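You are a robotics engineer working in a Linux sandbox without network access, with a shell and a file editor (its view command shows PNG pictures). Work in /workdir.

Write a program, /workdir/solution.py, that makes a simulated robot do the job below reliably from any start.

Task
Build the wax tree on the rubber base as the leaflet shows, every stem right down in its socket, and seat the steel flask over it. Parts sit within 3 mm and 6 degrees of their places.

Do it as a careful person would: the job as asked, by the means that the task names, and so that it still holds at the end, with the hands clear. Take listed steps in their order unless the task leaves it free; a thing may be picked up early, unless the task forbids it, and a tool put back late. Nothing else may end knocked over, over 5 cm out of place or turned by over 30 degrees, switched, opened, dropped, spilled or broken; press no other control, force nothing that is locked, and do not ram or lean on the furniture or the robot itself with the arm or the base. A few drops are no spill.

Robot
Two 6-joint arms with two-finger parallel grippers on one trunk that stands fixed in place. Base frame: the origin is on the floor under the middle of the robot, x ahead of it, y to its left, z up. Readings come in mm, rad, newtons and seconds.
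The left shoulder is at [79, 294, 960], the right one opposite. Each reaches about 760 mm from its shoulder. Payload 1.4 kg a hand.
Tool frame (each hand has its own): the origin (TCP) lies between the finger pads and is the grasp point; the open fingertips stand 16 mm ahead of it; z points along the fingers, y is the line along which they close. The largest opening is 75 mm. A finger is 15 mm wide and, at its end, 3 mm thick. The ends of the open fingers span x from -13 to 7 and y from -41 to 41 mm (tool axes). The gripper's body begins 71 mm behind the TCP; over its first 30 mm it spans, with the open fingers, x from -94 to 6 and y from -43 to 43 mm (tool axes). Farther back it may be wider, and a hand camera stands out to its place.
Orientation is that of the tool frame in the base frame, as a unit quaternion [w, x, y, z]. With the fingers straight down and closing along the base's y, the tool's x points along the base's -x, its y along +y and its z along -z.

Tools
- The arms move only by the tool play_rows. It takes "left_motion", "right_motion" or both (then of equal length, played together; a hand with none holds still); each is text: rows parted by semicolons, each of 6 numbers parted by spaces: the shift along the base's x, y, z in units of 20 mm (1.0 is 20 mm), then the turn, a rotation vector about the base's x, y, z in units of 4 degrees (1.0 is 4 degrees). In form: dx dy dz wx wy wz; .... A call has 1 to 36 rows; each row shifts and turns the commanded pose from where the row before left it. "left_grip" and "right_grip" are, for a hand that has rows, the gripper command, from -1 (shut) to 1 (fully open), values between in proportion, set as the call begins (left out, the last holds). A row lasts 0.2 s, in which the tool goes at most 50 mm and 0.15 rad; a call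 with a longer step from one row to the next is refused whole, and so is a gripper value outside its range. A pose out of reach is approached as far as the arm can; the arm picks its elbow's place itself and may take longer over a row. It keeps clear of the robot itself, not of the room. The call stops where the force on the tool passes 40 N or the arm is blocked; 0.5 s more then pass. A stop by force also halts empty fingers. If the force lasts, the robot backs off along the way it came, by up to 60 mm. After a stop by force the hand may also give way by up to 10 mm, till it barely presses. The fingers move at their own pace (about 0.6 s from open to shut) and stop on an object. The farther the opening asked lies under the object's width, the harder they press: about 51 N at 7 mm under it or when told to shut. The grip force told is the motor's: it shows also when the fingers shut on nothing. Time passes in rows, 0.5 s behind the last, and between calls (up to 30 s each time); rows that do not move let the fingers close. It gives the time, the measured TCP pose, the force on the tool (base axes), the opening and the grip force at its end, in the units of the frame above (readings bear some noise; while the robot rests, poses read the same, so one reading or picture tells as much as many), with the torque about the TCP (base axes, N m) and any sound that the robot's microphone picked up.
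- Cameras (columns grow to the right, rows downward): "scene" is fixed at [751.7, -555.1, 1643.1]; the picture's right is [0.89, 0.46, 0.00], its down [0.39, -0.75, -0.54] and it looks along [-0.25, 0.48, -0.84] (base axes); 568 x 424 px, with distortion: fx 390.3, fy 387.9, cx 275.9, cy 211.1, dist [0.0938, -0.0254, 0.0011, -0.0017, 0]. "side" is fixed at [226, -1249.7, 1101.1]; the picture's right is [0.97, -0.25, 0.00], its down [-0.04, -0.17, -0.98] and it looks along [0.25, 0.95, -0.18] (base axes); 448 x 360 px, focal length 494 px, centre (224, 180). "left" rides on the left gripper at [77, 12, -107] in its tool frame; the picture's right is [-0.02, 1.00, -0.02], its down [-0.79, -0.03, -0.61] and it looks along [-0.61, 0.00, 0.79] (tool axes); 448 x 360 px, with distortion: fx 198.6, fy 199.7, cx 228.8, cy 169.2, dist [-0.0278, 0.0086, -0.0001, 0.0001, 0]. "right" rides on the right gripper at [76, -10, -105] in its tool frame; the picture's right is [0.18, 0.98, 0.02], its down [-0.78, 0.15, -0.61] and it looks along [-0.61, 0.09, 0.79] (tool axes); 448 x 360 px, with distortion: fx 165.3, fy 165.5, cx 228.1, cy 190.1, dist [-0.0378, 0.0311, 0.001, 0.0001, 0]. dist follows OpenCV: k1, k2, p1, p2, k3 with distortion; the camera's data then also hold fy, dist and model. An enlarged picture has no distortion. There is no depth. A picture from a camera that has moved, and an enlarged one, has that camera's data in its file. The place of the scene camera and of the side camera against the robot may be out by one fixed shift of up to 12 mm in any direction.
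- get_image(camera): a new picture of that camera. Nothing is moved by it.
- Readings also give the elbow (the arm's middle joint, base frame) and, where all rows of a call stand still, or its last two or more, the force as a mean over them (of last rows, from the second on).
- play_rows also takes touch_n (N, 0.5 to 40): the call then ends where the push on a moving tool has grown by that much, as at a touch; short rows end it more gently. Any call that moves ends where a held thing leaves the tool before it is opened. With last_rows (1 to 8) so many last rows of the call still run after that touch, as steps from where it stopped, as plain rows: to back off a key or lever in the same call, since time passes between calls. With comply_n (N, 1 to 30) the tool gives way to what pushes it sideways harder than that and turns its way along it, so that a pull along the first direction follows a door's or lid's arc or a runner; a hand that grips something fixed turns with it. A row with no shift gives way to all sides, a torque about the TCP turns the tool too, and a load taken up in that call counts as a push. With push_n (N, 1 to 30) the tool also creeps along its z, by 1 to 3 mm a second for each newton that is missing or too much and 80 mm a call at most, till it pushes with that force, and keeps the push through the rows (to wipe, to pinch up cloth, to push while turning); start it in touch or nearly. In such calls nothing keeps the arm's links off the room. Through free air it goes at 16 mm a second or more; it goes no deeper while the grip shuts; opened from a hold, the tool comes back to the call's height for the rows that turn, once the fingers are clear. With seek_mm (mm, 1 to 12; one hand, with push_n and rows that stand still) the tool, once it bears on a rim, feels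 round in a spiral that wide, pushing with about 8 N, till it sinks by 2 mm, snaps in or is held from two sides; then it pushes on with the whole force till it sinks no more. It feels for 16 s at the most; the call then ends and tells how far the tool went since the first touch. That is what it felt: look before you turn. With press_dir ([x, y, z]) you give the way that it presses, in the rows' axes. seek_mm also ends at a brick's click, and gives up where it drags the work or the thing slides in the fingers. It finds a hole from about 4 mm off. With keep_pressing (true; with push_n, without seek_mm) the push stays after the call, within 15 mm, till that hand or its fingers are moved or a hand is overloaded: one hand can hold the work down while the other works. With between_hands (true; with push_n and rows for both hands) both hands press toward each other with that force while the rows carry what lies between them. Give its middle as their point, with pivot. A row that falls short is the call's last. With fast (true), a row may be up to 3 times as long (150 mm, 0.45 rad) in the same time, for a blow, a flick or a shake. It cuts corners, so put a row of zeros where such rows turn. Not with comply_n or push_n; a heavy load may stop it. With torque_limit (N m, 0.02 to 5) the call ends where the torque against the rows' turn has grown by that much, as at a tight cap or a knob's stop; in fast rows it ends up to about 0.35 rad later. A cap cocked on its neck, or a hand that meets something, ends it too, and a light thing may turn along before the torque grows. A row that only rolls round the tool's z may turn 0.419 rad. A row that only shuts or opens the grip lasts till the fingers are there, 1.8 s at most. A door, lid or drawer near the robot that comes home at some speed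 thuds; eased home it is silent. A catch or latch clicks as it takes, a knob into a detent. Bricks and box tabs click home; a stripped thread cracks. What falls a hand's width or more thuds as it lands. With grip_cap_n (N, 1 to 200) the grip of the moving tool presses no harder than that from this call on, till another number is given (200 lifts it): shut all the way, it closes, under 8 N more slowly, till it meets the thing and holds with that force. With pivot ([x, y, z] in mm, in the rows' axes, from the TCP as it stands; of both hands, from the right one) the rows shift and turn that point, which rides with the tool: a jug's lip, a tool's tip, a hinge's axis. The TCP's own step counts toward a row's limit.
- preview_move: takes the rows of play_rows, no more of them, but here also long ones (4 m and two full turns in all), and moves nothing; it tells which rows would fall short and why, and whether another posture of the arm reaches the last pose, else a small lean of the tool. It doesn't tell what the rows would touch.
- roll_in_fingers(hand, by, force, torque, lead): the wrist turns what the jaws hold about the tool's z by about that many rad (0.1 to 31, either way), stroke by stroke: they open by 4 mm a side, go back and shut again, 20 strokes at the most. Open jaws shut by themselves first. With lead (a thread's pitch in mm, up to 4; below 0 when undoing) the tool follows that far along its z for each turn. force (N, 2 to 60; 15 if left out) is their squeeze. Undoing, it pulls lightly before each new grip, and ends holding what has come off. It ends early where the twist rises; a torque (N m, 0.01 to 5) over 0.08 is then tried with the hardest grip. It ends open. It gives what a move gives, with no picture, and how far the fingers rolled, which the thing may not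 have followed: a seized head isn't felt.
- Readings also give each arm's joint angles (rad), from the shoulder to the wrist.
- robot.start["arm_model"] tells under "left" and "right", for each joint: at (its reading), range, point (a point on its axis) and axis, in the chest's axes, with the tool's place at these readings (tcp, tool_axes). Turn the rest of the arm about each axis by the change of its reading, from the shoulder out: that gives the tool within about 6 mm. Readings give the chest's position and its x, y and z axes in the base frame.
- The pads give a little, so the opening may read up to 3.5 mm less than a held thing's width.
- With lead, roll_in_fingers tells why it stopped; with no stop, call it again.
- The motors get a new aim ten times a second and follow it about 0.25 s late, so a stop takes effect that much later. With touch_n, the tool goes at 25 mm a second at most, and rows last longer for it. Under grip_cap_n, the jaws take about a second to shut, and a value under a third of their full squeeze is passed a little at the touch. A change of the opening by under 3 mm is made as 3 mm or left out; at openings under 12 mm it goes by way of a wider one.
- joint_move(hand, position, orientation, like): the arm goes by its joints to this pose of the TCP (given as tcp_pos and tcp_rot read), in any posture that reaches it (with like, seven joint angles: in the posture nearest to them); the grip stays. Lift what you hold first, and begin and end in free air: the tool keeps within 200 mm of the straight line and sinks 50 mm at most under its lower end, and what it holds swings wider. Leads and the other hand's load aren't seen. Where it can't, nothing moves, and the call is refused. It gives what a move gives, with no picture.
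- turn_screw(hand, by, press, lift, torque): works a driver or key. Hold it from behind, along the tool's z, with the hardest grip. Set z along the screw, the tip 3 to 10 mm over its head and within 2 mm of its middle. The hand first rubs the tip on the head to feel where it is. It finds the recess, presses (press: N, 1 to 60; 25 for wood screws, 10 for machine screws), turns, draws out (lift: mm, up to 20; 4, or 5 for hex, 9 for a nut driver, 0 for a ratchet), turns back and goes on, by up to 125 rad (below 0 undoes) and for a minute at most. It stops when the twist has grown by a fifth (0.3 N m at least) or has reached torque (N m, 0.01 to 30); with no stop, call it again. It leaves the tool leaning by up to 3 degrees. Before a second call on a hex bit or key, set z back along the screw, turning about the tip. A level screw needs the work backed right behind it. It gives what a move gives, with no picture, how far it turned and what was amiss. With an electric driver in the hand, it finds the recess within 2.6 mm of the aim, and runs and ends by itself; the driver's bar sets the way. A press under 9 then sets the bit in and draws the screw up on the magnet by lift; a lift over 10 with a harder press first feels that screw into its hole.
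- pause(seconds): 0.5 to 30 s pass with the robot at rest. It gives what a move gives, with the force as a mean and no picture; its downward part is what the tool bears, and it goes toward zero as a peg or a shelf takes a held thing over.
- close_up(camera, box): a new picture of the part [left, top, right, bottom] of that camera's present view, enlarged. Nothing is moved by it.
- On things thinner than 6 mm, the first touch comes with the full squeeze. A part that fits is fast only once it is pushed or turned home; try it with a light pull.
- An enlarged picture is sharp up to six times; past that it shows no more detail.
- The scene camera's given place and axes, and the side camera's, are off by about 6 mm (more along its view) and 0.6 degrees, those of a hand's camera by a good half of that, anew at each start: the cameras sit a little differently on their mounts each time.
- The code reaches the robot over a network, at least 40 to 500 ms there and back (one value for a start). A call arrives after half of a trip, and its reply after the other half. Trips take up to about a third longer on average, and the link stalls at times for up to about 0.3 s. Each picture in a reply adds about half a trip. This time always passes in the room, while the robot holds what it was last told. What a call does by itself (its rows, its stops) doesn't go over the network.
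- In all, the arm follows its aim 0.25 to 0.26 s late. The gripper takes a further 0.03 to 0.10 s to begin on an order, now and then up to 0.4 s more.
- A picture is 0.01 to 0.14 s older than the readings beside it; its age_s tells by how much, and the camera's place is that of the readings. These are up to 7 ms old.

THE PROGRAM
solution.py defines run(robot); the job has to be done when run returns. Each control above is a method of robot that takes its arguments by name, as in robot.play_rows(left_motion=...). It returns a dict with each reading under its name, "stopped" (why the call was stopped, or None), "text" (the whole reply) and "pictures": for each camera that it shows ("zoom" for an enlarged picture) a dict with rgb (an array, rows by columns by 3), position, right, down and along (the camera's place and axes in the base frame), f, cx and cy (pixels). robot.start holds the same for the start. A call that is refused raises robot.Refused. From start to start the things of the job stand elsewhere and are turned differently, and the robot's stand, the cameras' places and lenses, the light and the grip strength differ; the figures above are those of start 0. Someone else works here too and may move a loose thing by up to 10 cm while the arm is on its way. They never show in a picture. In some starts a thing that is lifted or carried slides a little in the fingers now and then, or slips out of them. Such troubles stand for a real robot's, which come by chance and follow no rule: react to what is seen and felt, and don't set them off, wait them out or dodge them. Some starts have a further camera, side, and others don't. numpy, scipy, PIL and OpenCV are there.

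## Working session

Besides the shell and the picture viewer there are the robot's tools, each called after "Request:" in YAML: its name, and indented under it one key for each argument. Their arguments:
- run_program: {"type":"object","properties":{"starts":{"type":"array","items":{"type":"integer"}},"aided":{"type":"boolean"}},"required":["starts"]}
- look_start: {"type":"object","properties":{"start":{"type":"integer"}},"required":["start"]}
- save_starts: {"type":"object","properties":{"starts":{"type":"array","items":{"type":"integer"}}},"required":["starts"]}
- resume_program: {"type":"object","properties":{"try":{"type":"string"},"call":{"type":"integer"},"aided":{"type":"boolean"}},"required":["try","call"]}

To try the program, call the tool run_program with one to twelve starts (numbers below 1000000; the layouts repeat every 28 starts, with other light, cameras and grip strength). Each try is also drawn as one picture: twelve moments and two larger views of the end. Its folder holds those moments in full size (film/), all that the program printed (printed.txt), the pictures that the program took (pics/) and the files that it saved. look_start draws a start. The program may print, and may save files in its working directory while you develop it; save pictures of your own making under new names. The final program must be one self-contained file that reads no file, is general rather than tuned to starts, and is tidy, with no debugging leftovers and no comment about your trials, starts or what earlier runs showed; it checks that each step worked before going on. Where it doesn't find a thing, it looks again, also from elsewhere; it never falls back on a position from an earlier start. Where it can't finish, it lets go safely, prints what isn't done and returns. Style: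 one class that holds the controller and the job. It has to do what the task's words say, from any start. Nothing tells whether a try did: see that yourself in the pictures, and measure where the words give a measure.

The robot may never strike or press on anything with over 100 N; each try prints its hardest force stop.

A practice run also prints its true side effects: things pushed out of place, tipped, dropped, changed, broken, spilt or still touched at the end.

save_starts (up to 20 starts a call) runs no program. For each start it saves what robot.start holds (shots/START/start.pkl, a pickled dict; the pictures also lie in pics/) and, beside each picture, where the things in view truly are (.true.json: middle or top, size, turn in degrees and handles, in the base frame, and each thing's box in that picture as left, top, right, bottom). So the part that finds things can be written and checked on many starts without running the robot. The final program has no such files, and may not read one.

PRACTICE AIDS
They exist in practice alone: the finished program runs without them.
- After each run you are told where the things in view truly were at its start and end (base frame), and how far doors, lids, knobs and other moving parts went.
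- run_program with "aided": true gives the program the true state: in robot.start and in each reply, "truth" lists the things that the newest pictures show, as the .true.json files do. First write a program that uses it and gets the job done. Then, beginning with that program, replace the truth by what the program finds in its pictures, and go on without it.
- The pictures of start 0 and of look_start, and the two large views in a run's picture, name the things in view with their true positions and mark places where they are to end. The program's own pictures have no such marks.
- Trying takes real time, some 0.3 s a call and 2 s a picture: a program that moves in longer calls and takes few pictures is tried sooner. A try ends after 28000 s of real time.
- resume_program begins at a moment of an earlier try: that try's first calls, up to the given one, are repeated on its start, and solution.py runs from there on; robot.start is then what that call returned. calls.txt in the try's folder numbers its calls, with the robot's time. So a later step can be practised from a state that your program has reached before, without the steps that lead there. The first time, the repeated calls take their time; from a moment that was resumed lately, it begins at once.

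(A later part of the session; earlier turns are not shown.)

```bash
cd /workdir && cat src/d_arm.py src/e_belief.py
```

```text
# ---------------------------------------------------------------- the arms
# Joints are counted here as: heading, three pitches (down is positive), swing, roll; all 0 with the arm stretched ahead.

AXES = np.array([Z, Y, Y, Y, Z, X])
JOINT_OFFSET = np.array([0.012, 0.015, 0.015, 0.03, 0.03, 0.05])  # how far the joints may be from their readings
JOINT_DRIFT = np.array([0.002, 0.006, 0.006, 0.006, 0.006, 0.006])  # how much that changes over a radian of travel
JOINT_PLAY = np.array([0.003, 0.0015, 0.0015, 0.004, 0.005, 0.006])  # how much of it is new after each move
BALL = mesh(lathe([(0.5, -0.9), (1, -0.35), (1, 0.35), (0.5, 0.9)], 7))
PALM = np.array([(-94, -43, -101), (6, 43, -71)])
PALM_SHAPE = mesh(cuboid(*PALM))
PALM_STUDS = studs(PALM_SHAPE, 22)
FINGER_STUDS = np.vstack([points[(points[:, 2] > low) & (points[:, 2] <= high)] for points, low, high in
                          ((studs(fingers(20), 5), -2, 17), (studs(fingers(20), 10), -30, -2), (studs(fingers(20), 20), -72, -30))])
FINE_STUDS = studs(fingers(20), 3)[studs(fingers(20), 3)[:, 2] > -35]
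GRAZE = np.interp(np.r_[FINGER_STUDS[:, 2], PALM_STUDS[:, 2]], (-40, 5), (0, 4))  # fingertips may come nearer to the bench
TRAVEL_PACE = 32.0
STANDOFF = 35.0
OPEN_TO_TAKE = 19.0
OPEN_TO_LEAVE = 13.0
PASSING_COST = 7.0  # of passing a part from hand to hand
RELAY_COST = 38.0  # of setting it down and fetching it anew
RUN_UP = np.array([0.012, 0.014, 0.014, 0.02, 0.02, 0.02])  # travel after which a joint has forgotten how it stood
DETOURS = np.random.default_rng(0).normal(0, RUN_UP, (3000, 6))


def describe_arm(name, start):
    """An arm's link lengths, joint limits and bulk, from the robot's own data."""
    model, moving = start["arm_model"][name], [0, 1, 3, 4, 5, 6]
    chest = start["chest position"][2] * Z
    points, axes = np.array(model["point"])[moving] + chest, unit(np.array(model["axis"])[moving])
    tool = pose(Rotation.from_matrix(np.transpose(model["tool_axes"])).as_matrix(), model["tcp"] + chest)
    wrist = points[5] + axes[5] * (axes[5] @ (points[4] - points[5]))
    foot = np.r_[points[0, :2], points[1, 2]]
    arm = Record(name=name, foot=foot, wrist=apply(inverse(tool), wrist),
                 lengths=np.linalg.norm(np.diff([foot, *points[1:4], wrist], axis=0), axis=1))
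    arm.flange = turn(90 * DEG * Y) @ shift(-arm.wrist)
    q = joints(arm, tool)
    sign = np.sign(np.einsum("kij,kj,ki->k", links(arm, q)[:6, :3, :3], AXES, axes))
    arm.limits = np.sort(q + sign * (np.array(model["range"]).T - model["at"])[:, moving], axis=0)
    arm.mount = inverse(tool_pose(start, name)) @ camera_pose(start["pictures"][name])
    camera = apply(arm.mount, -14 * Z)
    balls = ([(1, x * X, 45) for x in np.linspace(0, arm.lengths[1], 6)]
             + [(2, k * arm.lengths[2] * X + (1 - k) * 55 * Z, 36) for k in np.linspace(0, 1, 8)]
             + [(3, arm.lengths[3] * k * X + z * Z, 36) for k, z in ((0.5, 0), (1, 0), (1, 50))]
             + [(6, np.array([-44, 0, -125]), 33), (6, camera, 18)]
             + [(6, camera * [k, k, 1], 10) for k in (0, 0.2, 0.4, 0.6, 0.8)])
    arm.ball_links, arm.ball_points, arm.ball_radii = map(np.array, zip(*balls))
    return arm


def tool_pose(reply, name):
    return pose(Rotation.from_quat(np.roll(reply[f"{name}_tcp_rot"], -1)).as_matrix(), reply[f"{name}_tcp_pos"])


def camera_pose(picture):
    axes = np.transpose([picture["right"], picture["down"], picture["along"]])
    return pose(Rotation.from_matrix(axes).as_matrix(), picture["position"])


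def links(arm, q):
    """The frames of the six joints and of the tool, for one posture or for many."""
    T, frames = np.eye(4), []
    for k, offset in enumerate([arm.foot, *np.outer(arm.lengths, X), 0 * X]):
        K, angle = np.pad(skew(AXES[k]), (0, 1)), q[..., k, None, None]
        T = T @ (shift(offset) + np.sin(angle) * K + (1 - np.cos(angle)) * (K @ K))
        frames.append(T)
    return np.stack(frames + [T @ arm.flange], axis=-3)


def tool_at(arm, q):
    return links(arm, q)[..., 6, :, :]


def tool_motion(arm, q):
    """How the tool is nudged by each joint."""
    frames = links(arm, q)
    frames = inverse(frames[6]) @ frames[:6]
    axes = np.einsum("kij,kj->ki", frames[:, :3, :3], AXES)
    return np.c_[np.cross(frames[:, :3, 3], axes), axes].T


def bend(arm, out, up, pitch):
    """The three pitch joints that bring the fourth joint so far out and up from the shoulder."""
    upper, lower = arm.lengths[1:3]
    cosine = (out ** 2 + up ** 2 - upper ** 2 - lower ** 2) / (2 * upper * lower)
    elbow = np.arccos(np.clip(cosine, -1, 1)) - np.maximum(cosine - 1, 0)
    shoulder = np.arctan2(-up, out) - np.arctan2(lower * np.sin(elbow), upper + lower * np.cos(elbow))
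    return shoulder, elbow, pitch - shoulder - elbow


def joints(arm, T):
    """The posture for one tool pose or for many. Out of reach, it lies outside the joints' limits."""
    x, y, z = np.moveaxis(T[..., :3, :3] @ arm.wrist + T[..., :3, 3] - arm.foot, -1, 0)
    heading = np.arctan2(y, x)
    c, s = np.cos(heading)[..., None], np.sin(heading)[..., None]
    ahead, aside, above = c * T[..., 0, :3] + s * T[..., 1, :3], c * T[..., 1, :3] - s * T[..., 0, :3], T[..., 2, :3]
    pitch = np.arctan2(-above[..., 2], ahead[..., 2])
    top = np.sin(pitch)[..., None] * ahead + np.cos(pitch)[..., None] * above
    pitches = bend(arm, np.hypot(x, y) - arm.lengths[0] - arm.lengths[3] * np.cos(pitch), z + arm.lengths[3] * np.sin(pitch), pitch)
    return np.stack([heading, *pitches, np.arcsin(np.clip(aside[..., 2], -1, 1)), np.arctan2(top[..., 1], -top[..., 0])], axis=-1)


def leeway(arm, q):
    """How far (rad) a posture keeps from the joints' limits, from a stretched elbow and from a folded wrist."""
    return np.minimum(q - arm.limits[0] - [0, 0, 0.12, 0, 0.25, 0], arm.limits[1] - q - [0, 0, 0.3, 0, 0.25, 0]).min(-1)


def bulk(arm, q, narrow, wide):
    """The room that an arm takes in each of several postures while its fingers move between two openings."""
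    frames = links(arm, np.atleast_2d(q))
    carriers = frames[:, arm.ball_links]
    balls = np.einsum("nkij,kj->nki", carriers[..., :3, :3], arm.ball_points) + carriers[..., :3, 3]
    narrow, wide = (np.broadcast_to(width, len(frames))[:, None] for width in (narrow, wide))
    return Record(T=frames[:, 6], balls=balls, radii=arm.ball_radii, narrow=narrow, wide=wide)


def hand_studs(body):
    """Points on the fingers and the palm."""
    side = np.r_[np.sign(FINGER_STUDS[:, 1]), np.zeros(len(PALM_STUDS))]
    return apply(body.T, np.vstack([FINGER_STUDS, PALM_STUDS]) + (side * (body.wide / 2 - 10))[..., None] * Y)


def box_distance(dx, dy, dz):
    outside = np.sqrt(np.maximum(dx, 0) ** 2 + np.maximum(dy, 0) ** 2 + np.maximum(dz, 0) ** 2)
    return outside + np.minimum(np.maximum(np.maximum(dx, dy), dz), 0)


def hand_distance(body, points, which=slice(None)):
    """Distance of each point from the fingers and the palm, for each posture."""
    x, y, z = np.moveaxis(apply(inverse(body.T[which]), points), -1, 0)
    y, least, thickness = np.abs(y), np.interp(z, FINGER[:, 0], FINGER[:, 1]), np.interp(z, FINGER[:, 0], FINGER[:, 2])
    finger = box_distance(np.maximum(0.77 * (least - x), x - 7),
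                          np.maximum(body.narrow[which] / 2 - y, y - body.wide[which] / 2 - thickness), np.maximum(z - 16, -71 - z))
    return np.minimum(finger, box_distance(*[np.maximum(low - v, v - high) for v, low, high in zip((x, y, z), *PALM)]))


def open_hand(T, width, opening):
    """Hands at poses T whose fingers move between a width and that much more."""
    return Record(T=T, narrow=np.reshape(width, (-1, 1)), wide=np.reshape(width + opening, (-1, 1)))


@functools.lru_cache
def own_costs(kind):
    """What each grip costs by itself. It is no good if more of the hand than its pads touches the part."""
    grips = kind.grips
    room = hand_distance(open_hand(grips.T, grips.width + 9, OPEN_TO_TAKE - 9), studs(kind.shape, 4)).min(1)
    return grips.cost + np.where(room > 1.2, 3 / np.clip(room, 1, 3), np.inf)


def passing_costs(giver, kind, held, width):
    """What it costs the other hand, for each twin of each grip, to take over a part that a hand holds like this."""
    tools = (held @ kind.twins[:, None] @ kind.grips.T).reshape(-1, 4, 4)
    cost = np.where(tools[:, 2, 2] < 0.5, np.resize(own_costs(kind), len(tools)), np.inf)
    points = [FINE_STUDS + np.sign(FINE_STUDS) * Y * (opening / 2 - 10) for opening in (width, width + OPEN_TO_LEAVE)]
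    points = np.vstack(points + [hand_studs(open_hand(np.eye(4), width, 0))[0]])
    for back, stride, weight in ((0, 9, 0), (0, 1, 12), (12, 1, 4)):
        live = np.isfinite(cost)
        poses = tools[live] @ shift(-back * Z)
        taker = open_hand(poses, np.resize(kind.grips.width, len(live))[live], OPEN_TO_TAKE)
        room = hand_distance(taker, points[::stride]).min(1)
        for body, owner in ((taker, giver), (open_hand(inverse(poses), width, OPEN_TO_LEAVE), giver.other)):
            carried = owner.ball_links == 6
            room = np.minimum(room, (hand_distance(body, owner.ball_points[carried]) - owner.ball_radii[carried] - 6).min(1))
        cost[live] += np.where(room > 1, weight / np.clip(room, 1, 10), np.inf)
    return cost.reshape(len(kind.twins), -1)


@functools.cache
def passing_table(giver, kind, k):
    return passing_costs(giver, kind, inverse(kind.grips.T[k]), kind.grips.width[k]).min(0)


def held_grip(arm):
    """The grip that a hand has on its load just now."""
    return Record(T=inverse(arm.load.T)[None], width=arm.width, rough=arm.grip.rough)


def arm_distance(body, points):
    """Distance of the arm's links and of its camera from the nearest of some points, for each posture."""
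    return (KDTree(points).query(body.balls, distance_upper_bound=120)[0] - body.radii).min(1)


def arms_distance(body, rival):
    """Distance between an arm in each of its postures and the other arm in any of its postures."""
    guard = body.radii + np.where(np.arange(len(body.radii)) < 14, 30, 6)
    centres, radii = rival.balls.reshape(-1, 3), np.tile(guard, len(rival.balls))
    between_balls = np.linalg.norm(body.balls[:, :, None] - centres, axis=-1) - (body.radii + guard)[:, None] / 2
    from_hand = KDTree(hand_studs(rival).reshape(-1, 3)).query(body.balls, distance_upper_bound=150)[0] - guard
    return np.minimum((np.minimum(between_balls.min(1), hand_distance(body, centres)) - radii).min(1), from_hand.min(1))


def trunk_distance(body):
    """Distance of an arm's wrist and hand from the robot's trunk and from its own upper arm."""
    centres = np.concatenate([body.balls[:, 14:], apply(body.T, [(0, 0, -15), (-44, 0, -75)])], axis=1)
    beam = np.hypot(np.maximum(centres[..., 0] - 165, 0), np.maximum(centres[..., 2] - 950, 0))
    own = (np.linalg.norm(centres[:, :, None] - body.balls[:, None, :8], axis=-1) - body.radii[:8]).min(2)
    return (np.minimum(np.minimum(beam, own), centres[..., 0] - 50) - np.r_[body.radii[14:], 45, 70]).min(1)


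def lookouts(arm, random):
    """Many postures from which an arm's camera might watch, with the camera's pose in each."""
    heading, out, up, pitch, swing, roll = random.uniform([-1.4, 80, -130, -0.3, -1.2, -1.9], [1.4, 480, 330, 2.1, 1.2, 1.9], (16000, 6)).T
    q = np.stack([heading, *bend(arm, out, up, pitch), swing, roll], axis=-1)
    q = q[leeway(arm, q) > 0.12]
    q = q[trunk_distance(bulk(arm, q, 0, 75)) > 25]
    return Record(q=q, eye=tool_at(arm, q) @ arm.mount)


def raised(arm, q, height, drawn_in):
    """A posture with the tool lifted to at least some height and drawn toward the shoulder."""
    frames = links(arm, q)
    x, y, up = frames[3, :3, 3] - frames[1, :3, 3]
    up += max(height - frames[6, 2, 3], 0)
    longest = max(np.linalg.norm(frames[3, :3, 3] - frames[1, :3, 3]), 0.98 * arm.lengths[1:3].sum())
    out = min(max(np.hypot(x, y) - drawn_in, min(np.hypot(x, y), 150)), np.sqrt(max(longest ** 2 - up ** 2, 0)))
    return np.clip(np.r_[q[0], bend(arm, out, up, q[1:4].sum()), q[4:]], arm.limits[0] + 0.08, arm.limits[1] - 0.08)


def run_up_for(arm, T, way):
    """Where the joints start from to come to T against way: each travels far enough to forget how it stood."""
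    q = joints(arm, T)
    straight = joints(arm, shift(way) @ T) - q
    starts = np.sign(straight + DETOURS) * np.maximum(np.abs(straight + DETOURS), RUN_UP)
    return starts[np.linalg.norm((starts - straight) @ tool_motion(arm, q).T * [1, 1, 1, 70, 70, 70], axis=1).argmin()]


def eased_path(arm, stops, pace):
    """Postures, one a row, that lead through some stops and slow down at each. pace is in mm a row."""
    path = [stops[0]]
    for a, b in itertools.pairwise(stops):
        poses = tool_at(arm, np.linspace(a, b, 9))
        length = 8 * max(max(distance, 280 * angle) for distance, angle in map(gap, poses, poses[1:]))
        share = np.linspace(0, 1, int(np.ceil(1.5 * (length - 0.1) / pace)) + 1)[1:, None]
        path += list(a + (b - a) * share ** 2 * (3 - 2 * share))


def straight_path(arm, A, B, pace):
    """Postures, one a row, that take the tool straight from A to B."""
    distance, angle = gap(A, B)
    rows = int(max(distance, 150 * angle) / pace) + 1
    return joints(arm, np.array([between(A, B, (row + 1) / rows) for row in range(rows)]))


# ---------------------------------------------------------------- the bench

BENCH_HEIGHT = 740.0  # where the search for the bench's top begins
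HANDY_PLACE = 380 * X  # where both arms work with ease
CELL = 5.0
LEVELS = np.r_[0, RACK_HEIGHT, 40:361:20]  # heights at which the room over the bench is charted
BENCH_GRID = np.stack(np.meshgrid(np.arange(100, 1000, CELL), np.arange(-750, 750, CELL), [0.0], indexing="ij"), axis=-1)[:, :, 0]


def cells(points):
    """Index into the bench's maps for each point."""
    index = np.rint((points[..., :2] - BENCH_GRID[0, 0, :2]) / CELL).astype(int)
    return tuple(np.moveaxis(np.clip(index, 0, np.array(BENCH_GRID.shape[:2]) - 1), -1, 0))



def beyond_front_edge(bare):
    """The cells between the robot and the bench."""
    outline = cv2.fillConvexPoly(np.zeros(bare.shape, np.uint8), cv2.convexHull(np.argwhere(bare)[:, ::-1]), 1)
    columns = np.flatnonzero(outline.any(0))
    front = outline.argmax(0)[columns]
    slant = np.median(front[20:] - front[:-20]) / 20
    return np.arange(len(bare))[:, None] < np.median(front - slant * columns) + slant * np.arange(bare.shape[1]) + 3

# ---------------------------------------------------------------- the robot at work

class WaxTreeBuilder:
    """Builds the wax tree. One Kalman filter holds where the cameras, the hands and all parts are."""

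    def __init__(self, robot):
        self.robot, self.frames, self.doubt = robot, [], np.zeros((0, 0))
        self.random = np.random.default_rng(0)
        self.bench = self.add_frame(Record(), None, shift(BENCH_HEIGHT * Z), spread((0, 0, 30), (0.05, 0.05, 0)))
        self.arms = [self.add_arm(name) for name in ("left", "right")]
        self.arms[0].other, self.arms[1].other = self.arms[::-1]
        self.fixed_cameras = [self.add_camera(name, None, camera_pose(picture), spread(10, 0.6))
                              for name, picture in robot.start["pictures"].items() if name in ("scene", "side")]
        self.things = [self.add_frame(Record(kind=kind, found=False, seat=None), self.bench, pose(), spread(0, 0)) for kind in PARTS]
        self.base = self.things[0]
        self.bare = np.zeros(BENCH_GRID.shape[:2], int)  # how many pictures showed the bench there
        self.clutter = self.unseen = np.full(self.bare.shape, LEVELS[-1])  # how tall an unknown thing there might be
        self.doubted, self.failures = [], 0
        self.take_readings(robot.start)

    # ------------------------------------------------------------ what is where

    def add_frame(self, frame, parent, T, doubt):
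        frame.parent, frame.T, frame.motion = parent, T, np.eye(6)
        frame.slot = slice(len(self.doubt), len(self.doubt) + len(doubt))
        self.doubt = block_diag(self.doubt, doubt)
        self.frames.append(frame)
        return frame

    def add_camera(self, name, parent, T, doubt):
        return self.add_frame(Record(name=name, lens=lens_of(self.robot.start["pictures"][name])), parent, T, doubt)

    def add_arm(self, name):
        """An arm's joints differ from their readings by a slowly changing offset and by their play."""
        arm = describe_arm(name, self.robot.start)
        arm.sent = tool_pose(self.robot.start, name)
        arm.read = arm.goal = arm.home = joints(arm, arm.sent)
        arm.errors, arm.trim, arm.lead, arm.friction = np.zeros((2, 6)), np.zeros(6), np.zeros(6), np.zeros(6)
        arm.load = arm.way_out = None
        self.add_frame(arm, None, arm.sent, np.diag(np.r_[JOINT_OFFSET, JOINT_PLAY] ** 2))
        arm.camera = self.add_camera(name, arm, arm.mount, spread(3, 0.4))
        arm.lookouts = lookouts(arm, self.random)
        return arm

    def take_readings(self, reply):
        for arm in self.arms:
            read = joints(arm, tool_pose(reply, arm.name))
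            moved = np.abs(read - arm.read)
            kept = np.r_[np.ones(6), np.full(6, np.exp(-moved.max() / 0.02))]
            arm.errors *= kept.reshape(2, 6)
            self.doubt[arm.slot] *= kept[:, None]
            self.doubt[:, arm.slot] *= kept
            self.loosen(arm, np.diag(np.r_[JOINT_DRIFT ** 2 * moved.max(), JOINT_PLAY ** 2 * (1 - kept[6:] ** 2)]))
            arm.read, arm.width = read, reply[f"{arm.name}_gripper_width"]
            self.refresh(arm)

    def refresh(self, arm):
        arm.q = arm.read + arm.errors.sum(0)
        arm.T, arm.motion = tool_at(arm, arm.q), np.tile(tool_motion(arm, arm.q), 2)

    def world(self, frame):
        return frame.T if frame.parent is None else self.world(frame.parent) @ frame.T

    def sensitivity(self, frame):
        """How a frame is nudged by each entry of the filter's state."""
        J = np.zeros((6, len(self.doubt)))
        J[:, frame.slot] = frame.motion
        return J if frame.parent is None else J + adjoint(inverse(frame.T)) @ self.sensitivity(frame.parent)

    def relation(self, frame, to):
        T = inverse(self.world(to)) @ self.world(frame)
        return T, self.sensitivity(frame) - adjoint(inverse(T)) @ self.sensitivity(to)

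    def loosen(self, frame, doubt):
        self.doubt[frame.slot, frame.slot] += doubt

    def attach(self, thing, parent):
        """From now on a thing moves with another frame."""
        thing.T, J = self.relation(thing, parent)
        thing.parent = parent
        self.doubt[thing.slot] = J @ self.doubt
        self.doubt[:, thing.slot] = self.doubt @ J.T

    def relabel(self, thing, T):
        """Turns the frame of a thing that has nothing attached to it."""
        thing.T = thing.T @ T
        self.doubt[thing.slot] = adjoint(inverse(T)) @ self.doubt[thing.slot]
        self.doubt[:, thing.slot] = self.doubt[:, thing.slot] @ adjoint(inverse(T)).T

    def unsettle(self, thing, amount=1.0):
        """Allows for a thing, and all that carries it, having been moved by a touch."""
        if thing.parent in self.things:
            self.loosen(thing, amount ** 2 * (spread(0.4, 2) if thing.kind in TIERS else spread(0.15, 0.5)))
            self.unsettle(thing.parent, amount)
        elif thing.parent is self.bench:
            lean, spin = thing.rest.wobble / 3, 40 / thing.kind.shape.radius
            self.loosen(thing, amount ** 2 * spread((0.8, 0.8, 0.1), (lean, lean, spin), thing.T))
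        else:
            lever = adjoint(inverse(thing.T) @ shift(8 * Z))
            self.loosen(thing, amount ** 2 * lever @ spread((0.4, 0.15, 0.4), (0.6, 1.5, 0.6)) @ lever.T)

    def assume(self, thing, parent, T, doubt):
        """Forgets where a thing was and starts from a guess."""
        thing.parent, thing.T = parent, T
        self.doubt[thing.slot] = self.doubt[:, thing.slot] = 0
        self.loosen(thing, doubt)

    def learn(self, J, noise, info, pull):
        """Takes a measured pose, in information form, into the filter. J is its sensitivity."""
        cross = self.doubt @ J.T
        gain = cross @ np.linalg.inv(np.eye(6) + info @ (J @ cross + noise))
        change = gain @ pull
        self.doubt -= gain @ info @ cross.T
        self.doubt = (self.doubt + self.doubt.T) / 2
        for frame in self.frames:
            if hasattr(frame, "errors"):
                frame.errors += change[frame.slot].reshape(2, 6)
                self.refresh(frame)
            else:
                frame.T = nudge(frame.T, change[frame.slot])

    def surface(self, thing):
        return apply(self.world(thing), thing.kind.studs)

    def middle(self, thing):
        return apply(self.world(thing), thing.kind.shape.middle)

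    def known(self, *but):
        return [thing for thing in self.things if thing.found and thing not in but]
```

```bash
cd /workdir && cat src/f_look.py src/g_move.py
```

```text
    # ------------------------------------------------------------ looking

    def photograph(self, camera, box, scale=1):
        reply = self.robot.close_up(camera=camera.name, box=[round(edge) for edge in box])
        return view_of(reply["pictures"]["zoom"], camera, scale)

    def zoom_on(self, camera, points, margin):
        """An enlarged picture of some points with a margin (mm) round them, or None if the camera misses them."""
        lens, seen = camera.lens, apply(inverse(self.world(camera)), points)
        seen = seen[in_view(lens, seen)]
        if len(seen) <= len(points) / 2:
            return None
        uv = pixels(lens, seen)
        size = np.ptp(uv, axis=0) + 2 * margin * lens.f / seen[:, 2].mean()
        half = np.clip((size / lens.size).max(), 1 / 6, 1) * lens.size / 2
        centre = np.clip((uv.min(0) + uv.max(0)) / 2, half, lens.size - half)
        return self.photograph(camera, np.r_[centre - half, centre + half])

    def scenery(self, camera=None):
        """The parts and their holders; for a camera, also the arms. Only its own fingers are just where they are believed."""
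        items = [prop(thing.kind.shape, self.world(thing), thing.kind.colour, thing) for thing in self.known()]
        items += [prop(holder(thing.rest.holder), self.bench.T @ shift(thing.T[:3, 3] * [1, 1, 0]))
                  for thing in self.known() if thing.parent is self.bench and thing.rest.holder]
        for arm in self.arms if camera else ():
            items += self.arm_scenery(arm, arm.q, 0 if camera is arm.camera else 2.5)
        return items

    def arm_scenery(self, arm, q, margin):
        body = bulk(arm, q, 0, 0)
        return ([prop(fingers(arm.width, margin), body.T[0], "black", arm), prop(PALM_SHAPE, body.T[0], "black")]
                + [prop(BALL, pose(radius * np.eye(3), centre), "black") for centre, radius in zip(body.balls[0], body.radii)])

    def measure(self, view, frame, kind, slack=0.12, least=0.6):
        """Fits a shape where it is expected in a picture and learns from that. Tells whether it was there.

        A small shape's size tells little of its distance; that is left to a second camera.
        """
        guess, J = self.relation(frame, view.camera)
        depth = np.outer(*2 * [np.r_[guess[:3, 3] @ guess[:3, :3], 0, 0, 0] / kind.shape.radius])
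        noise = spread(slack, 30 * slack / kind.shape.radius) + 0.2 ** 2 * depth
        doubt = J @ self.doubt @ J.T + noise
        others = occluders([item for item in self.scenery(view.camera) if item.owner is not frame], self.world(view.camera),
                           apply(self.world(frame), kind.shape.middle), kind.shape.radius + 5, kind.colour)
        fit = search_pose(view, kind, [guess], doubt, others)
        if fit and fit.quality < 0.75:
            fits = [fit_pose(view, kind, guess, doubt, others, twist) for twist in (fit.twist, 0 * fit.twist)]
            fit = max(filter(None, fits + [fit]), key=lambda fit: fit.quality)
        self.last_fit, self.last_doubt = fit, doubt  # DEV
        if not fit or fit.quality < least or fit.support < 20 or fit.twist @ np.linalg.solve(doubt, fit.twist) > 50:
            return False
        self.learn(J, noise + depth * (0.1 if kind.colour in ("black", "steel") else 2), fit.info, (np.linalg.inv(doubt) + fit.info) @ fit.twist)
        return True

    def track(self, view, thing):
        """Measures a part, allowing that it was moved if it fits badly where it was."""
        doubt = self.doubt.copy()
        for amount, least in ((0, 0.75), (4, 0.75), (0, 0.6), (2, 0.6)):
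            self.unsettle(thing, amount)
            if self.measure(view, thing, thing.kind, least=least):
                return True
            self.doubt = doubt.copy()
        return False

    def look(self, camera, things):
        """Takes one picture of some things and tells for each whether it was seen where expected."""
        doubts = [J[:3] @ self.doubt @ J[:3].T for _, J in (self.relation(thing, camera) for thing in things)]
        view = self.zoom_on(camera, np.vstack([self.surface(thing) for thing in things]), 5 + 1.5 * np.sqrt(max(map(np.trace, doubts))))
        return np.array([bool(view) and self.track(view, thing) for thing in things])

    def read_hole(self, camera):
        """Finds how the base is turned from the dark corners of its square hole. Tells whether they showed."""
        view = self.zoom_on(camera, self.surface(self.base), 8)
        if not view or not self.track(view, self.base):
            return False
        radius, angle = np.meshgrid((5.4, 5.8, 6.2, 6.6), np.arange(0, 360, 5) * DEG)
        ring = np.dstack([radius * np.cos(angle), radius * np.sin(angle), 0 * angle + BASE_HEIGHT])
        shade = cv2.remap(view.image.mean(2), pixels(view, apply(self.relation(self.base, camera)[0], ring)).astype(np.float32), None, cv2.INTER_CUBIC)
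        wave = np.mean((shade - shade.mean()) * np.exp(4j * angle)) / (shade.std() + 1e-6)
        log("  hole", abs(wave), np.angle(wave) / 4 / DEG)  # DEV
        if abs(wave) < 0.3:
            return False
        self.relabel(self.base, turn(np.angle(wave) / 4 * Z))
        self.loosen(self.base, spread(0, (0, 0, 2)))
        return self.track(view, self.base)

    def look_at_fingers(self, camera, arm):
        shape = fingers(arm.width)
        view = self.zoom_on(camera, apply(arm.T, shape.points[shape.points[:, 2] > -30]), 15)
        return bool(view) and self.measure(view, arm, Record(shape=shape, colour="black"), 0.5)

    # ------------------------------------------------------------ searching the bench

    def missing(self, kind):
        return [thing for thing in self.things if thing.kind is kind and not thing.found]

    def on_bench(self, view, uv, height):
        """Where the rays through some pixels come to a height over the bench."""
        eye = self.world(view.camera)
        ways = rays(view, uv) @ eye[:3, :3].T
        return eye[:3, 3] + ways * (self.bench.T[2, 3] + height - eye[2, 3]) / np.minimum(ways[:, 2:], -1e-3)

    def within_reach(self, points):
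        distance = np.min([np.linalg.norm((points - arm.foot)[..., :2], axis=-1) for arm in self.arms], axis=0)
        return (distance < 820) & (points[..., 0] > 150) & (np.abs(points[..., 1]) < 620)

    def spot_by_outline(self, view, kind):
        """Pixels where a picture looks most like a big round part on the bench."""
        back, found, spots = inverse(self.world(view.camera)), [], []
        for place in BENCH_GRID[::14, ::14][self.within_reach(BENCH_GRID[::14, ::14])]:
            guess = back @ self.bench.T @ shift(place)
            if in_view(view, apply(guess, kind.shape.middle)):
                match, twist = slide_outline(view, kind, guess, spread((30, 30, 5), 0))
                found.append((match, pixels(view, apply(nudge(guess, twist), kind.shape.middle))))
        for match, uv in sorted(found, key=lambda item: -item[0]):
            if match > 0.12 and all(np.linalg.norm(uv - other) > 25 for other in spots):
                spots.append(uv)
        return spots[:3]

    def spot_by_colour(self, view, kind):
        """Pixels where a picture has a patch of a part's colour and size that nothing known explains."""
        back, spots = inverse(self.world(view.camera)), []
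        mask = cv2.morphologyEx((tint(view, kind.colour) > 0).astype(np.uint8), cv2.MORPH_CLOSE, np.ones((3, 3)))
        for thing in self.known():
            seen = apply(back, self.surface(thing))
            if thing.kind.colour in (kind.colour, "purple") and seen[:, 2].min() > 30:
                hull = cv2.convexHull(np.rint(pixels(view, seen)).astype(np.int32))
                cv2.polylines(cv2.fillConvexPoly(mask, hull, 0), [hull], True, 0, 3)
        for *corner, width, height, area in cv2.connectedComponentsWithStats(mask)[2][1:]:
            uv = np.add(corner, [width / 2, height / 2])
            place = self.on_bench(view, uv, kind.shape.radius)[0]
            scale = apply(back, place)[2] / view.f
            if self.within_reach(place) and 0.65 < np.hypot(width, height) * scale / kind.shape.radius < 4 and area * scale ** 2 > 25:
                spots.append(uv)
        return spots

    def identify(self, view, kind, places):
        """Checks in a close picture whether a missing part is there, and takes it into the filter if so.

        places tells where its middle would be for each of its ways to rest.
        """
        eye, fits = self.world(view.camera), []
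        others = occluders(self.scenery(view.camera), eye, places[0], kind.shape.radius + 15, kind.colour)
        for rest, place in zip(kind.rests, places):
            poses = [turn(yaw * Z) @ rest.T for yaw in np.arange(0, 6.2 / (len(kind.twins) if abs(rest.T[2, 2]) > 0.9 else 1), 18 * DEG)]
            poses = [inverse(eye) @ shift(place - apply(T, rest.seen.shape.middle)) @ T for T in poses]
            doubt = rest.doubt * np.outer(*2 * [[0, 0, 0, 1, 1, 1]]) + spread(np.sqrt(self.doubt[2, 2] + 40), 1)
            fits.append((search_pose(view, rest.seen, poses, doubt, others), rest))
        fit, rest = max(fits, key=lambda pair: pair[0].quality if pair[0] else 0)
        self.last_fit = fit  # DEV
        if not fit or fit.quality < 0.72:
            return False
        thing, T = self.missing(kind)[0], inverse(self.bench.T) @ eye @ fit.T @ inverse(rest.T)
        self.assume(thing, self.bench, shift(T[:3, 3] * [1, 1, 0]) @ turn(np.arctan2(T[1, 0], T[0, 0]) * Z) @ rest.T, rest.doubt)
        if all(np.linalg.norm(self.middle(other) - self.middle(thing)) > 15 for other in self.known()):
            thing.rest, thing.found = rest, True
            thing.found = self.measure(view, thing, kind)
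        return thing.found

    def chart(self, view):
        """Notes where a picture shows the bare bench or rack: nothing stands there, nor between there and the camera."""
        T = self.relation(self.bench, view.camera)[0]
        seen = apply(T, BENCH_GRID + LEVELS[:, None, None, None] * Z)
        shows = in_view(view, seen) & (np.sum(seen ** 2, axis=-1) < 2.8 * view.f * (seen @ T[:3, 2]) ** 2 / inverse(T)[2, 3])
        column, row = np.moveaxis(np.clip(pixels(view, seen), 0, view.size - 1).astype(int), -1, 0)
        distances = {thing: np.linalg.norm((BENCH_GRID - thing.T[:3, 3])[..., :2], axis=-1) for thing in self.known() if thing.parent is self.bench}
        for level, radius in enumerate((90, 30)):
            near = shows[level] & np.any([distance < radius for thing, distance in distances.items() if thing.rest.holder == LEVELS[level]], axis=0)
            if near.sum() > 8 * radius:
                top = plain_area(view, row[level, near], column[level, near])
                self.bare += shows[0] & (top[row[0], column[0]] > level)
                free = (shows & (cv2.morphologyEx(top, cv2.MORPH_CLOSE, np.ones((19, 19)))[row, column] > 0))[level:]
                self.unseen = np.minimum(self.unseen, np.where(free.any(0), LEVELS[level + free.argmax(0)], LEVELS[-1]))
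        for thing, distance in distances.items():
            under = distance < (28 if thing.rest.holder else min(thing.kind.shape.radius, 54) + 10)
            self.unseen[under], self.bare[under] = thing.rest.holder, 0 if thing.rest.holder else 2
        self.clutter = self.unseen * ~beyond_front_edge(self.bare) if self.bare.sum() > 3000 else self.unseen

    def scan(self, camera):
        """Searches all that a camera sees for the parts that are missing."""
        size, tried = camera.lens.size, []

        def follow_up(view, kind, spots):
            for uv in spots:
                places = [self.on_bench(view, uv, apply(rest.T, rest.seen.shape.middle)[2])[0] for rest in kind.rests]
                if self.missing(kind) and all(kind is not other or np.linalg.norm(places[0] - there) > 8 for other, there in tried):
                    tried.append((kind, places[0]))
                    close = self.zoom_on(camera, places, kind.shape.radius + 12)
                    if close:
                        self.identify(close, kind, places)

        whole = self.photograph(camera, np.r_[0, 0, size], 2)
        for kind in (BASE, FLASK):
            if self.missing(kind):
                follow_up(whole, kind, self.spot_by_outline(whole, kind))
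        for corner in sorted(itertools.product((0, 0.3, 0.6), repeat=2), key=lambda corner: -corner.count(0.3)):
            kinds = [kind for kind in (*TIERS, HUB, SPRUE) if self.missing(kind)]
            probes = size * (corner + np.array(list(itertools.product((0.05, 0.2, 0.35), repeat=2))))
            if kinds and self.within_reach(self.on_bench(whole, 2 * probes, 0)).any():
                tile = self.photograph(camera, np.r_[size * corner, size * corner + 0.4 * size])
                for kind in kinds:
                    follow_up(tile, kind, self.spot_by_colour(tile, kind))
        return whole

    def get_bearings(self, camera, count):
        """Ties a camera to the bench by a few parts that it sees, big ones first."""
        back = inverse(self.world(camera))
        things = [thing for thing in self.known() if thing.parent is self.bench and in_view(camera.lens, apply(back, self.middle(thing)), 0.05)]
        for thing in things[:3 * count]:
            count -= count > 0 and self.look(camera, [thing])[0]

    # ------------------------------------------------------------ keeping clear

    def body(self, arm):
        return bulk(arm, arm.q, 0, arm.width)

    def obstacles(self, *but):
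        """Points on all that stands on the bench, part by part."""
        return [self.surface(thing) for thing in self.known(*but, *[arm.load for arm in self.arms])]

    def headroom(self, points, wary=False):
        """Height of points over the bench and the holders; if wary, over all that might stand there."""
        tops = self.clutter[cells(points)]
        return points[..., 2] - self.bench.T[2, 3] - np.where(wary | (tops < LEVELS[2]), tops, RACK_HEIGHT)

    def clearance(self, body, obstacles, rival=None):
        """For each posture of an arm: its distance from what is known, and how deep it dips into what is not."""
        hand = hand_studs(body)
        room = np.minimum((self.headroom(hand) + GRAZE).min(1), (self.headroom(body.balls) - body.radii).min(1) - 3)
        room = np.minimum(room, trunk_distance(body))
        if rival:
            room = np.minimum(room, arms_distance(body, rival))
            obstacles = obstacles + list(hand_studs(rival))
        for points in obstacles:
            middle = points.mean(0)
            near = hand_distance(body, [middle])[:, 0] < np.linalg.norm(points - middle, axis=1).max() + np.where(room > 0, 30, -np.inf)
            room[near] = np.minimum(room[near], hand_distance(body, points, near).min(1))
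        if obstacles:
            room = np.minimum(room, arm_distance(body, np.vstack(obstacles)) - 5)
        dip = np.maximum(-self.headroom(hand[:, GRAZE == 0], True).min(1), (body.radii - self.headroom(body.balls, True)).max(1))
        return room, np.maximum(dip, 0)

    def route(self, arm, q, rival=None):
        """A clear path to a posture, or None."""
        obstacles, best = self.obstacles(), (np.inf, None)
        nearest = KDTree(np.vstack(obstacles + (list(hand_studs(rival)) if rival else []) + [np.zeros(3)]))
        for height, drawn_in in itertools.product((0, 70, 120, 180, 250, 330), (0, 90, 250)):
            if drawn_in and best[0] < 25:
                continue
            ends = [arm.goal, q]
            path = eased_path(arm, [ends[0], *[raised(arm, end, self.bench.T[2, 3] + height, drawn_in) for end in ends], ends[1]], TRAVEL_PACE)
            body = bulk(arm, path, 0, arm.width)
            room, dip = self.clearance(body, obstacles, rival)
            low = apply(body.T @ arm.load.T, arm.load.kind.studs) if arm.load else apply(body.T, [16 * Z])
            if arm.load:
                room = np.minimum(room, np.minimum(nearest.query(low, distance_upper_bound=40)[0] - 4, self.headroom(low)).min(1))
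            dip = np.maximum(dip, -self.headroom(low, True).min(1))
            cost = 0.1 * len(path) + np.sum(np.maximum(1 - room / 28, 0) ** 2) * 8 + dip.sum() / 40
            if room.min() > min(8, room[0] - 1.5, room[-1] - 1.5) and cost < best[0]:
                best = cost, path
        return best[1]

    # ------------------------------------------------------------ moving

    def play(self, arm, aims, **options):
        """Sends postures as rows. The robot rounds each row, so the sum of what was sent is kept."""
        rows = []
        for T in tool_at(arm, np.array(aims)):
            distance, angle = gap(arm.sent, T)
            for left in range(int(max(distance / 48, angle / 0.145)) + 1, 0, -1):
                step, spin = np.round((T[:3, 3] - arm.sent[:3, 3]) / left, 1), np.round(rotvec(T @ inverse(arm.sent)) / left, 3)
                arm.sent = pose((turn(spin) @ arm.sent)[:3, :3], arm.sent[:3, 3] + step)
                rows.append(" ".join(f"{value:.6f}" for value in np.r_[step / 20, spin / (4 * DEG)]))
        for first in range(0, len(rows), 36):
            reply = self.robot.play_rows(**{f"{arm.name}_motion": ";".join(rows[first:first + 36])}, **options)
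            self.take_readings(reply)
            self.reply = reply  # DEV
            reason = reply["stopped"] or next((value for key, value in reply.items() if "out of reach" in key), None)
            if reason:
                self.start_afresh(arm, reply)
                raise RuntimeError(f"the {arm.name} arm was stopped: {reason}")

    def start_afresh(self, arm, reply):
        """After a stop it is unknown how far the command had got, so it is set to where the arm is."""
        arm.sent = tool_pose(reply, arm.name)
        with contextlib.suppress(self.robot.Refused):
            self.take_readings(self.robot.joint_move(hand=arm.name, position=reply[f"{arm.name}_tcp_pos"], orientation=reply[f"{arm.name}_tcp_rot"],
                                                     like=reply[f"{arm.name}_joint angles"]))
        self.relax(arm)

    def relax(self, arm):
        """Makes the place where an arm has come to rest its goal, so that it presses on nothing."""
        arm.goal, arm.trim, arm.lead = arm.q, arm.read - arm.q, np.zeros(6)

    def follow(self, arm, postures, **options):
        """Moves through postures, one a row, leading each joint by as much as its friction holds it back."""
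        aims = []
        for q in postures:
            arm.lead, arm.goal = np.clip(arm.lead + 4 * (q - arm.goal), -arm.friction, arm.friction), q
            aims.append(q + arm.lead + arm.trim)
        self.play(arm, aims + aims[-1:], **options)

    def slide(self, arm, T, pace=4.0):
        self.follow(arm, straight_path(arm, tool_at(arm, arm.goal), T, pace))

    def circle(self, arm, about, radius):
        """Spirals the tool out and in again round the z of a frame, twisting a little about it."""
        T = tool_at(arm, arm.goal)
        waves = radius * np.sin(np.linspace(0, np.pi, 25)) * np.exp(1j * np.linspace(0, 6 * np.pi, 25))
        self.follow(arm, [joints(arm, nudge(about, np.r_[wave.real, wave.imag, 0, 0, 0, 0.7 * DEG * wave.real]) @ inverse(about) @ T) for wave in waves])

    def set_opening(self, arm, width):
        self.follow(arm, [arm.goal], **{f"{arm.name}_grip": float(np.clip(width / 37.5 - 1, -1, 1))})

    def measure_friction(self, arm):
        """Comes to one posture from both sides: half the difference is what each joint's friction holds back."""
        centre, stops = arm.goal, []
        for side in (1, -1, 1, -1):
            self.follow(arm, [centre + side * share * np.array([0.05, -0.05, 0.06, -0.06, -0.06, 0.06]) for share in (0.5, 1, 1, *np.linspace(1, 0, 8))])
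            stops.append(side * arm.read)
        arm.friction = np.abs(np.mean(stops, axis=0))

    def take_post(self, arm, focus, across, distance=190, rival=None, groups=(), scenery=()):
        """Moves an empty hand, clear of the other arm, to where its camera has a good view of a point.

        Each group of points should show among the scenery, best when seen along the direction across.
        """
        q, eye = np.vstack([arm.goal, arm.lookouts.q]), np.concatenate([[self.world(arm.camera)], arm.lookouts.eye])
        seen = apply(inverse(eye), focus + 30 * np.vstack([np.eye(3), -np.eye(3)]))
        own = np.vstack([apply(inverse(arm.mount), shape.points)[shape.faces] for shape in (fingers(arm.width), fingers(0), PALM_SHAPE)])
        sees = in_view(arm.camera.lens, seen, 0.03).all(1)
        sees[sees] = (first_hits(own, seen[sees].reshape(-1, 3)).reshape(-1, 6) == 0).all(1)
        sight = eye[:, :3, 3] - focus
        cost = np.abs(np.linalg.norm(sight, axis=1) - distance) / 130 + 12 * ~sees + 0.5 * np.abs(q - arm.goal) @ [1, 1, 0.6, 0.3, 0.3, 0.2]
        cost += 4 * (1 - np.abs(unit(sight) @ across))
        cost = self.vary(cost)
        cost[0] -= 1
        shortlist = np.r_[np.argsort(cost)[:250], np.argsort(cost)[250::40]]
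        room, dip = self.clearance(bulk(arm, q[shortlist], 0, 75), self.obstacles(), rival or self.body(arm.other))
        shortlist, cost = shortlist[room > 25], (cost[shortlist] + dip / 5 + 30 / np.maximum(room, 1))[room > 25]
        for points in groups:
            cost += 5 * (1 - visible_share(points, eye[shortlist, :3, 3], scenery))
        for index in shortlist[np.argsort(cost)[:6]]:
            if index == 0:
                return
            path = self.route(arm, q[index], self.body(arm.other))
            if path is not None:
                arm.trim = -arm.errors[0]
                return self.follow(arm, path)
        raise RuntimeError(f"the {arm.name} arm finds no way to make room")
```

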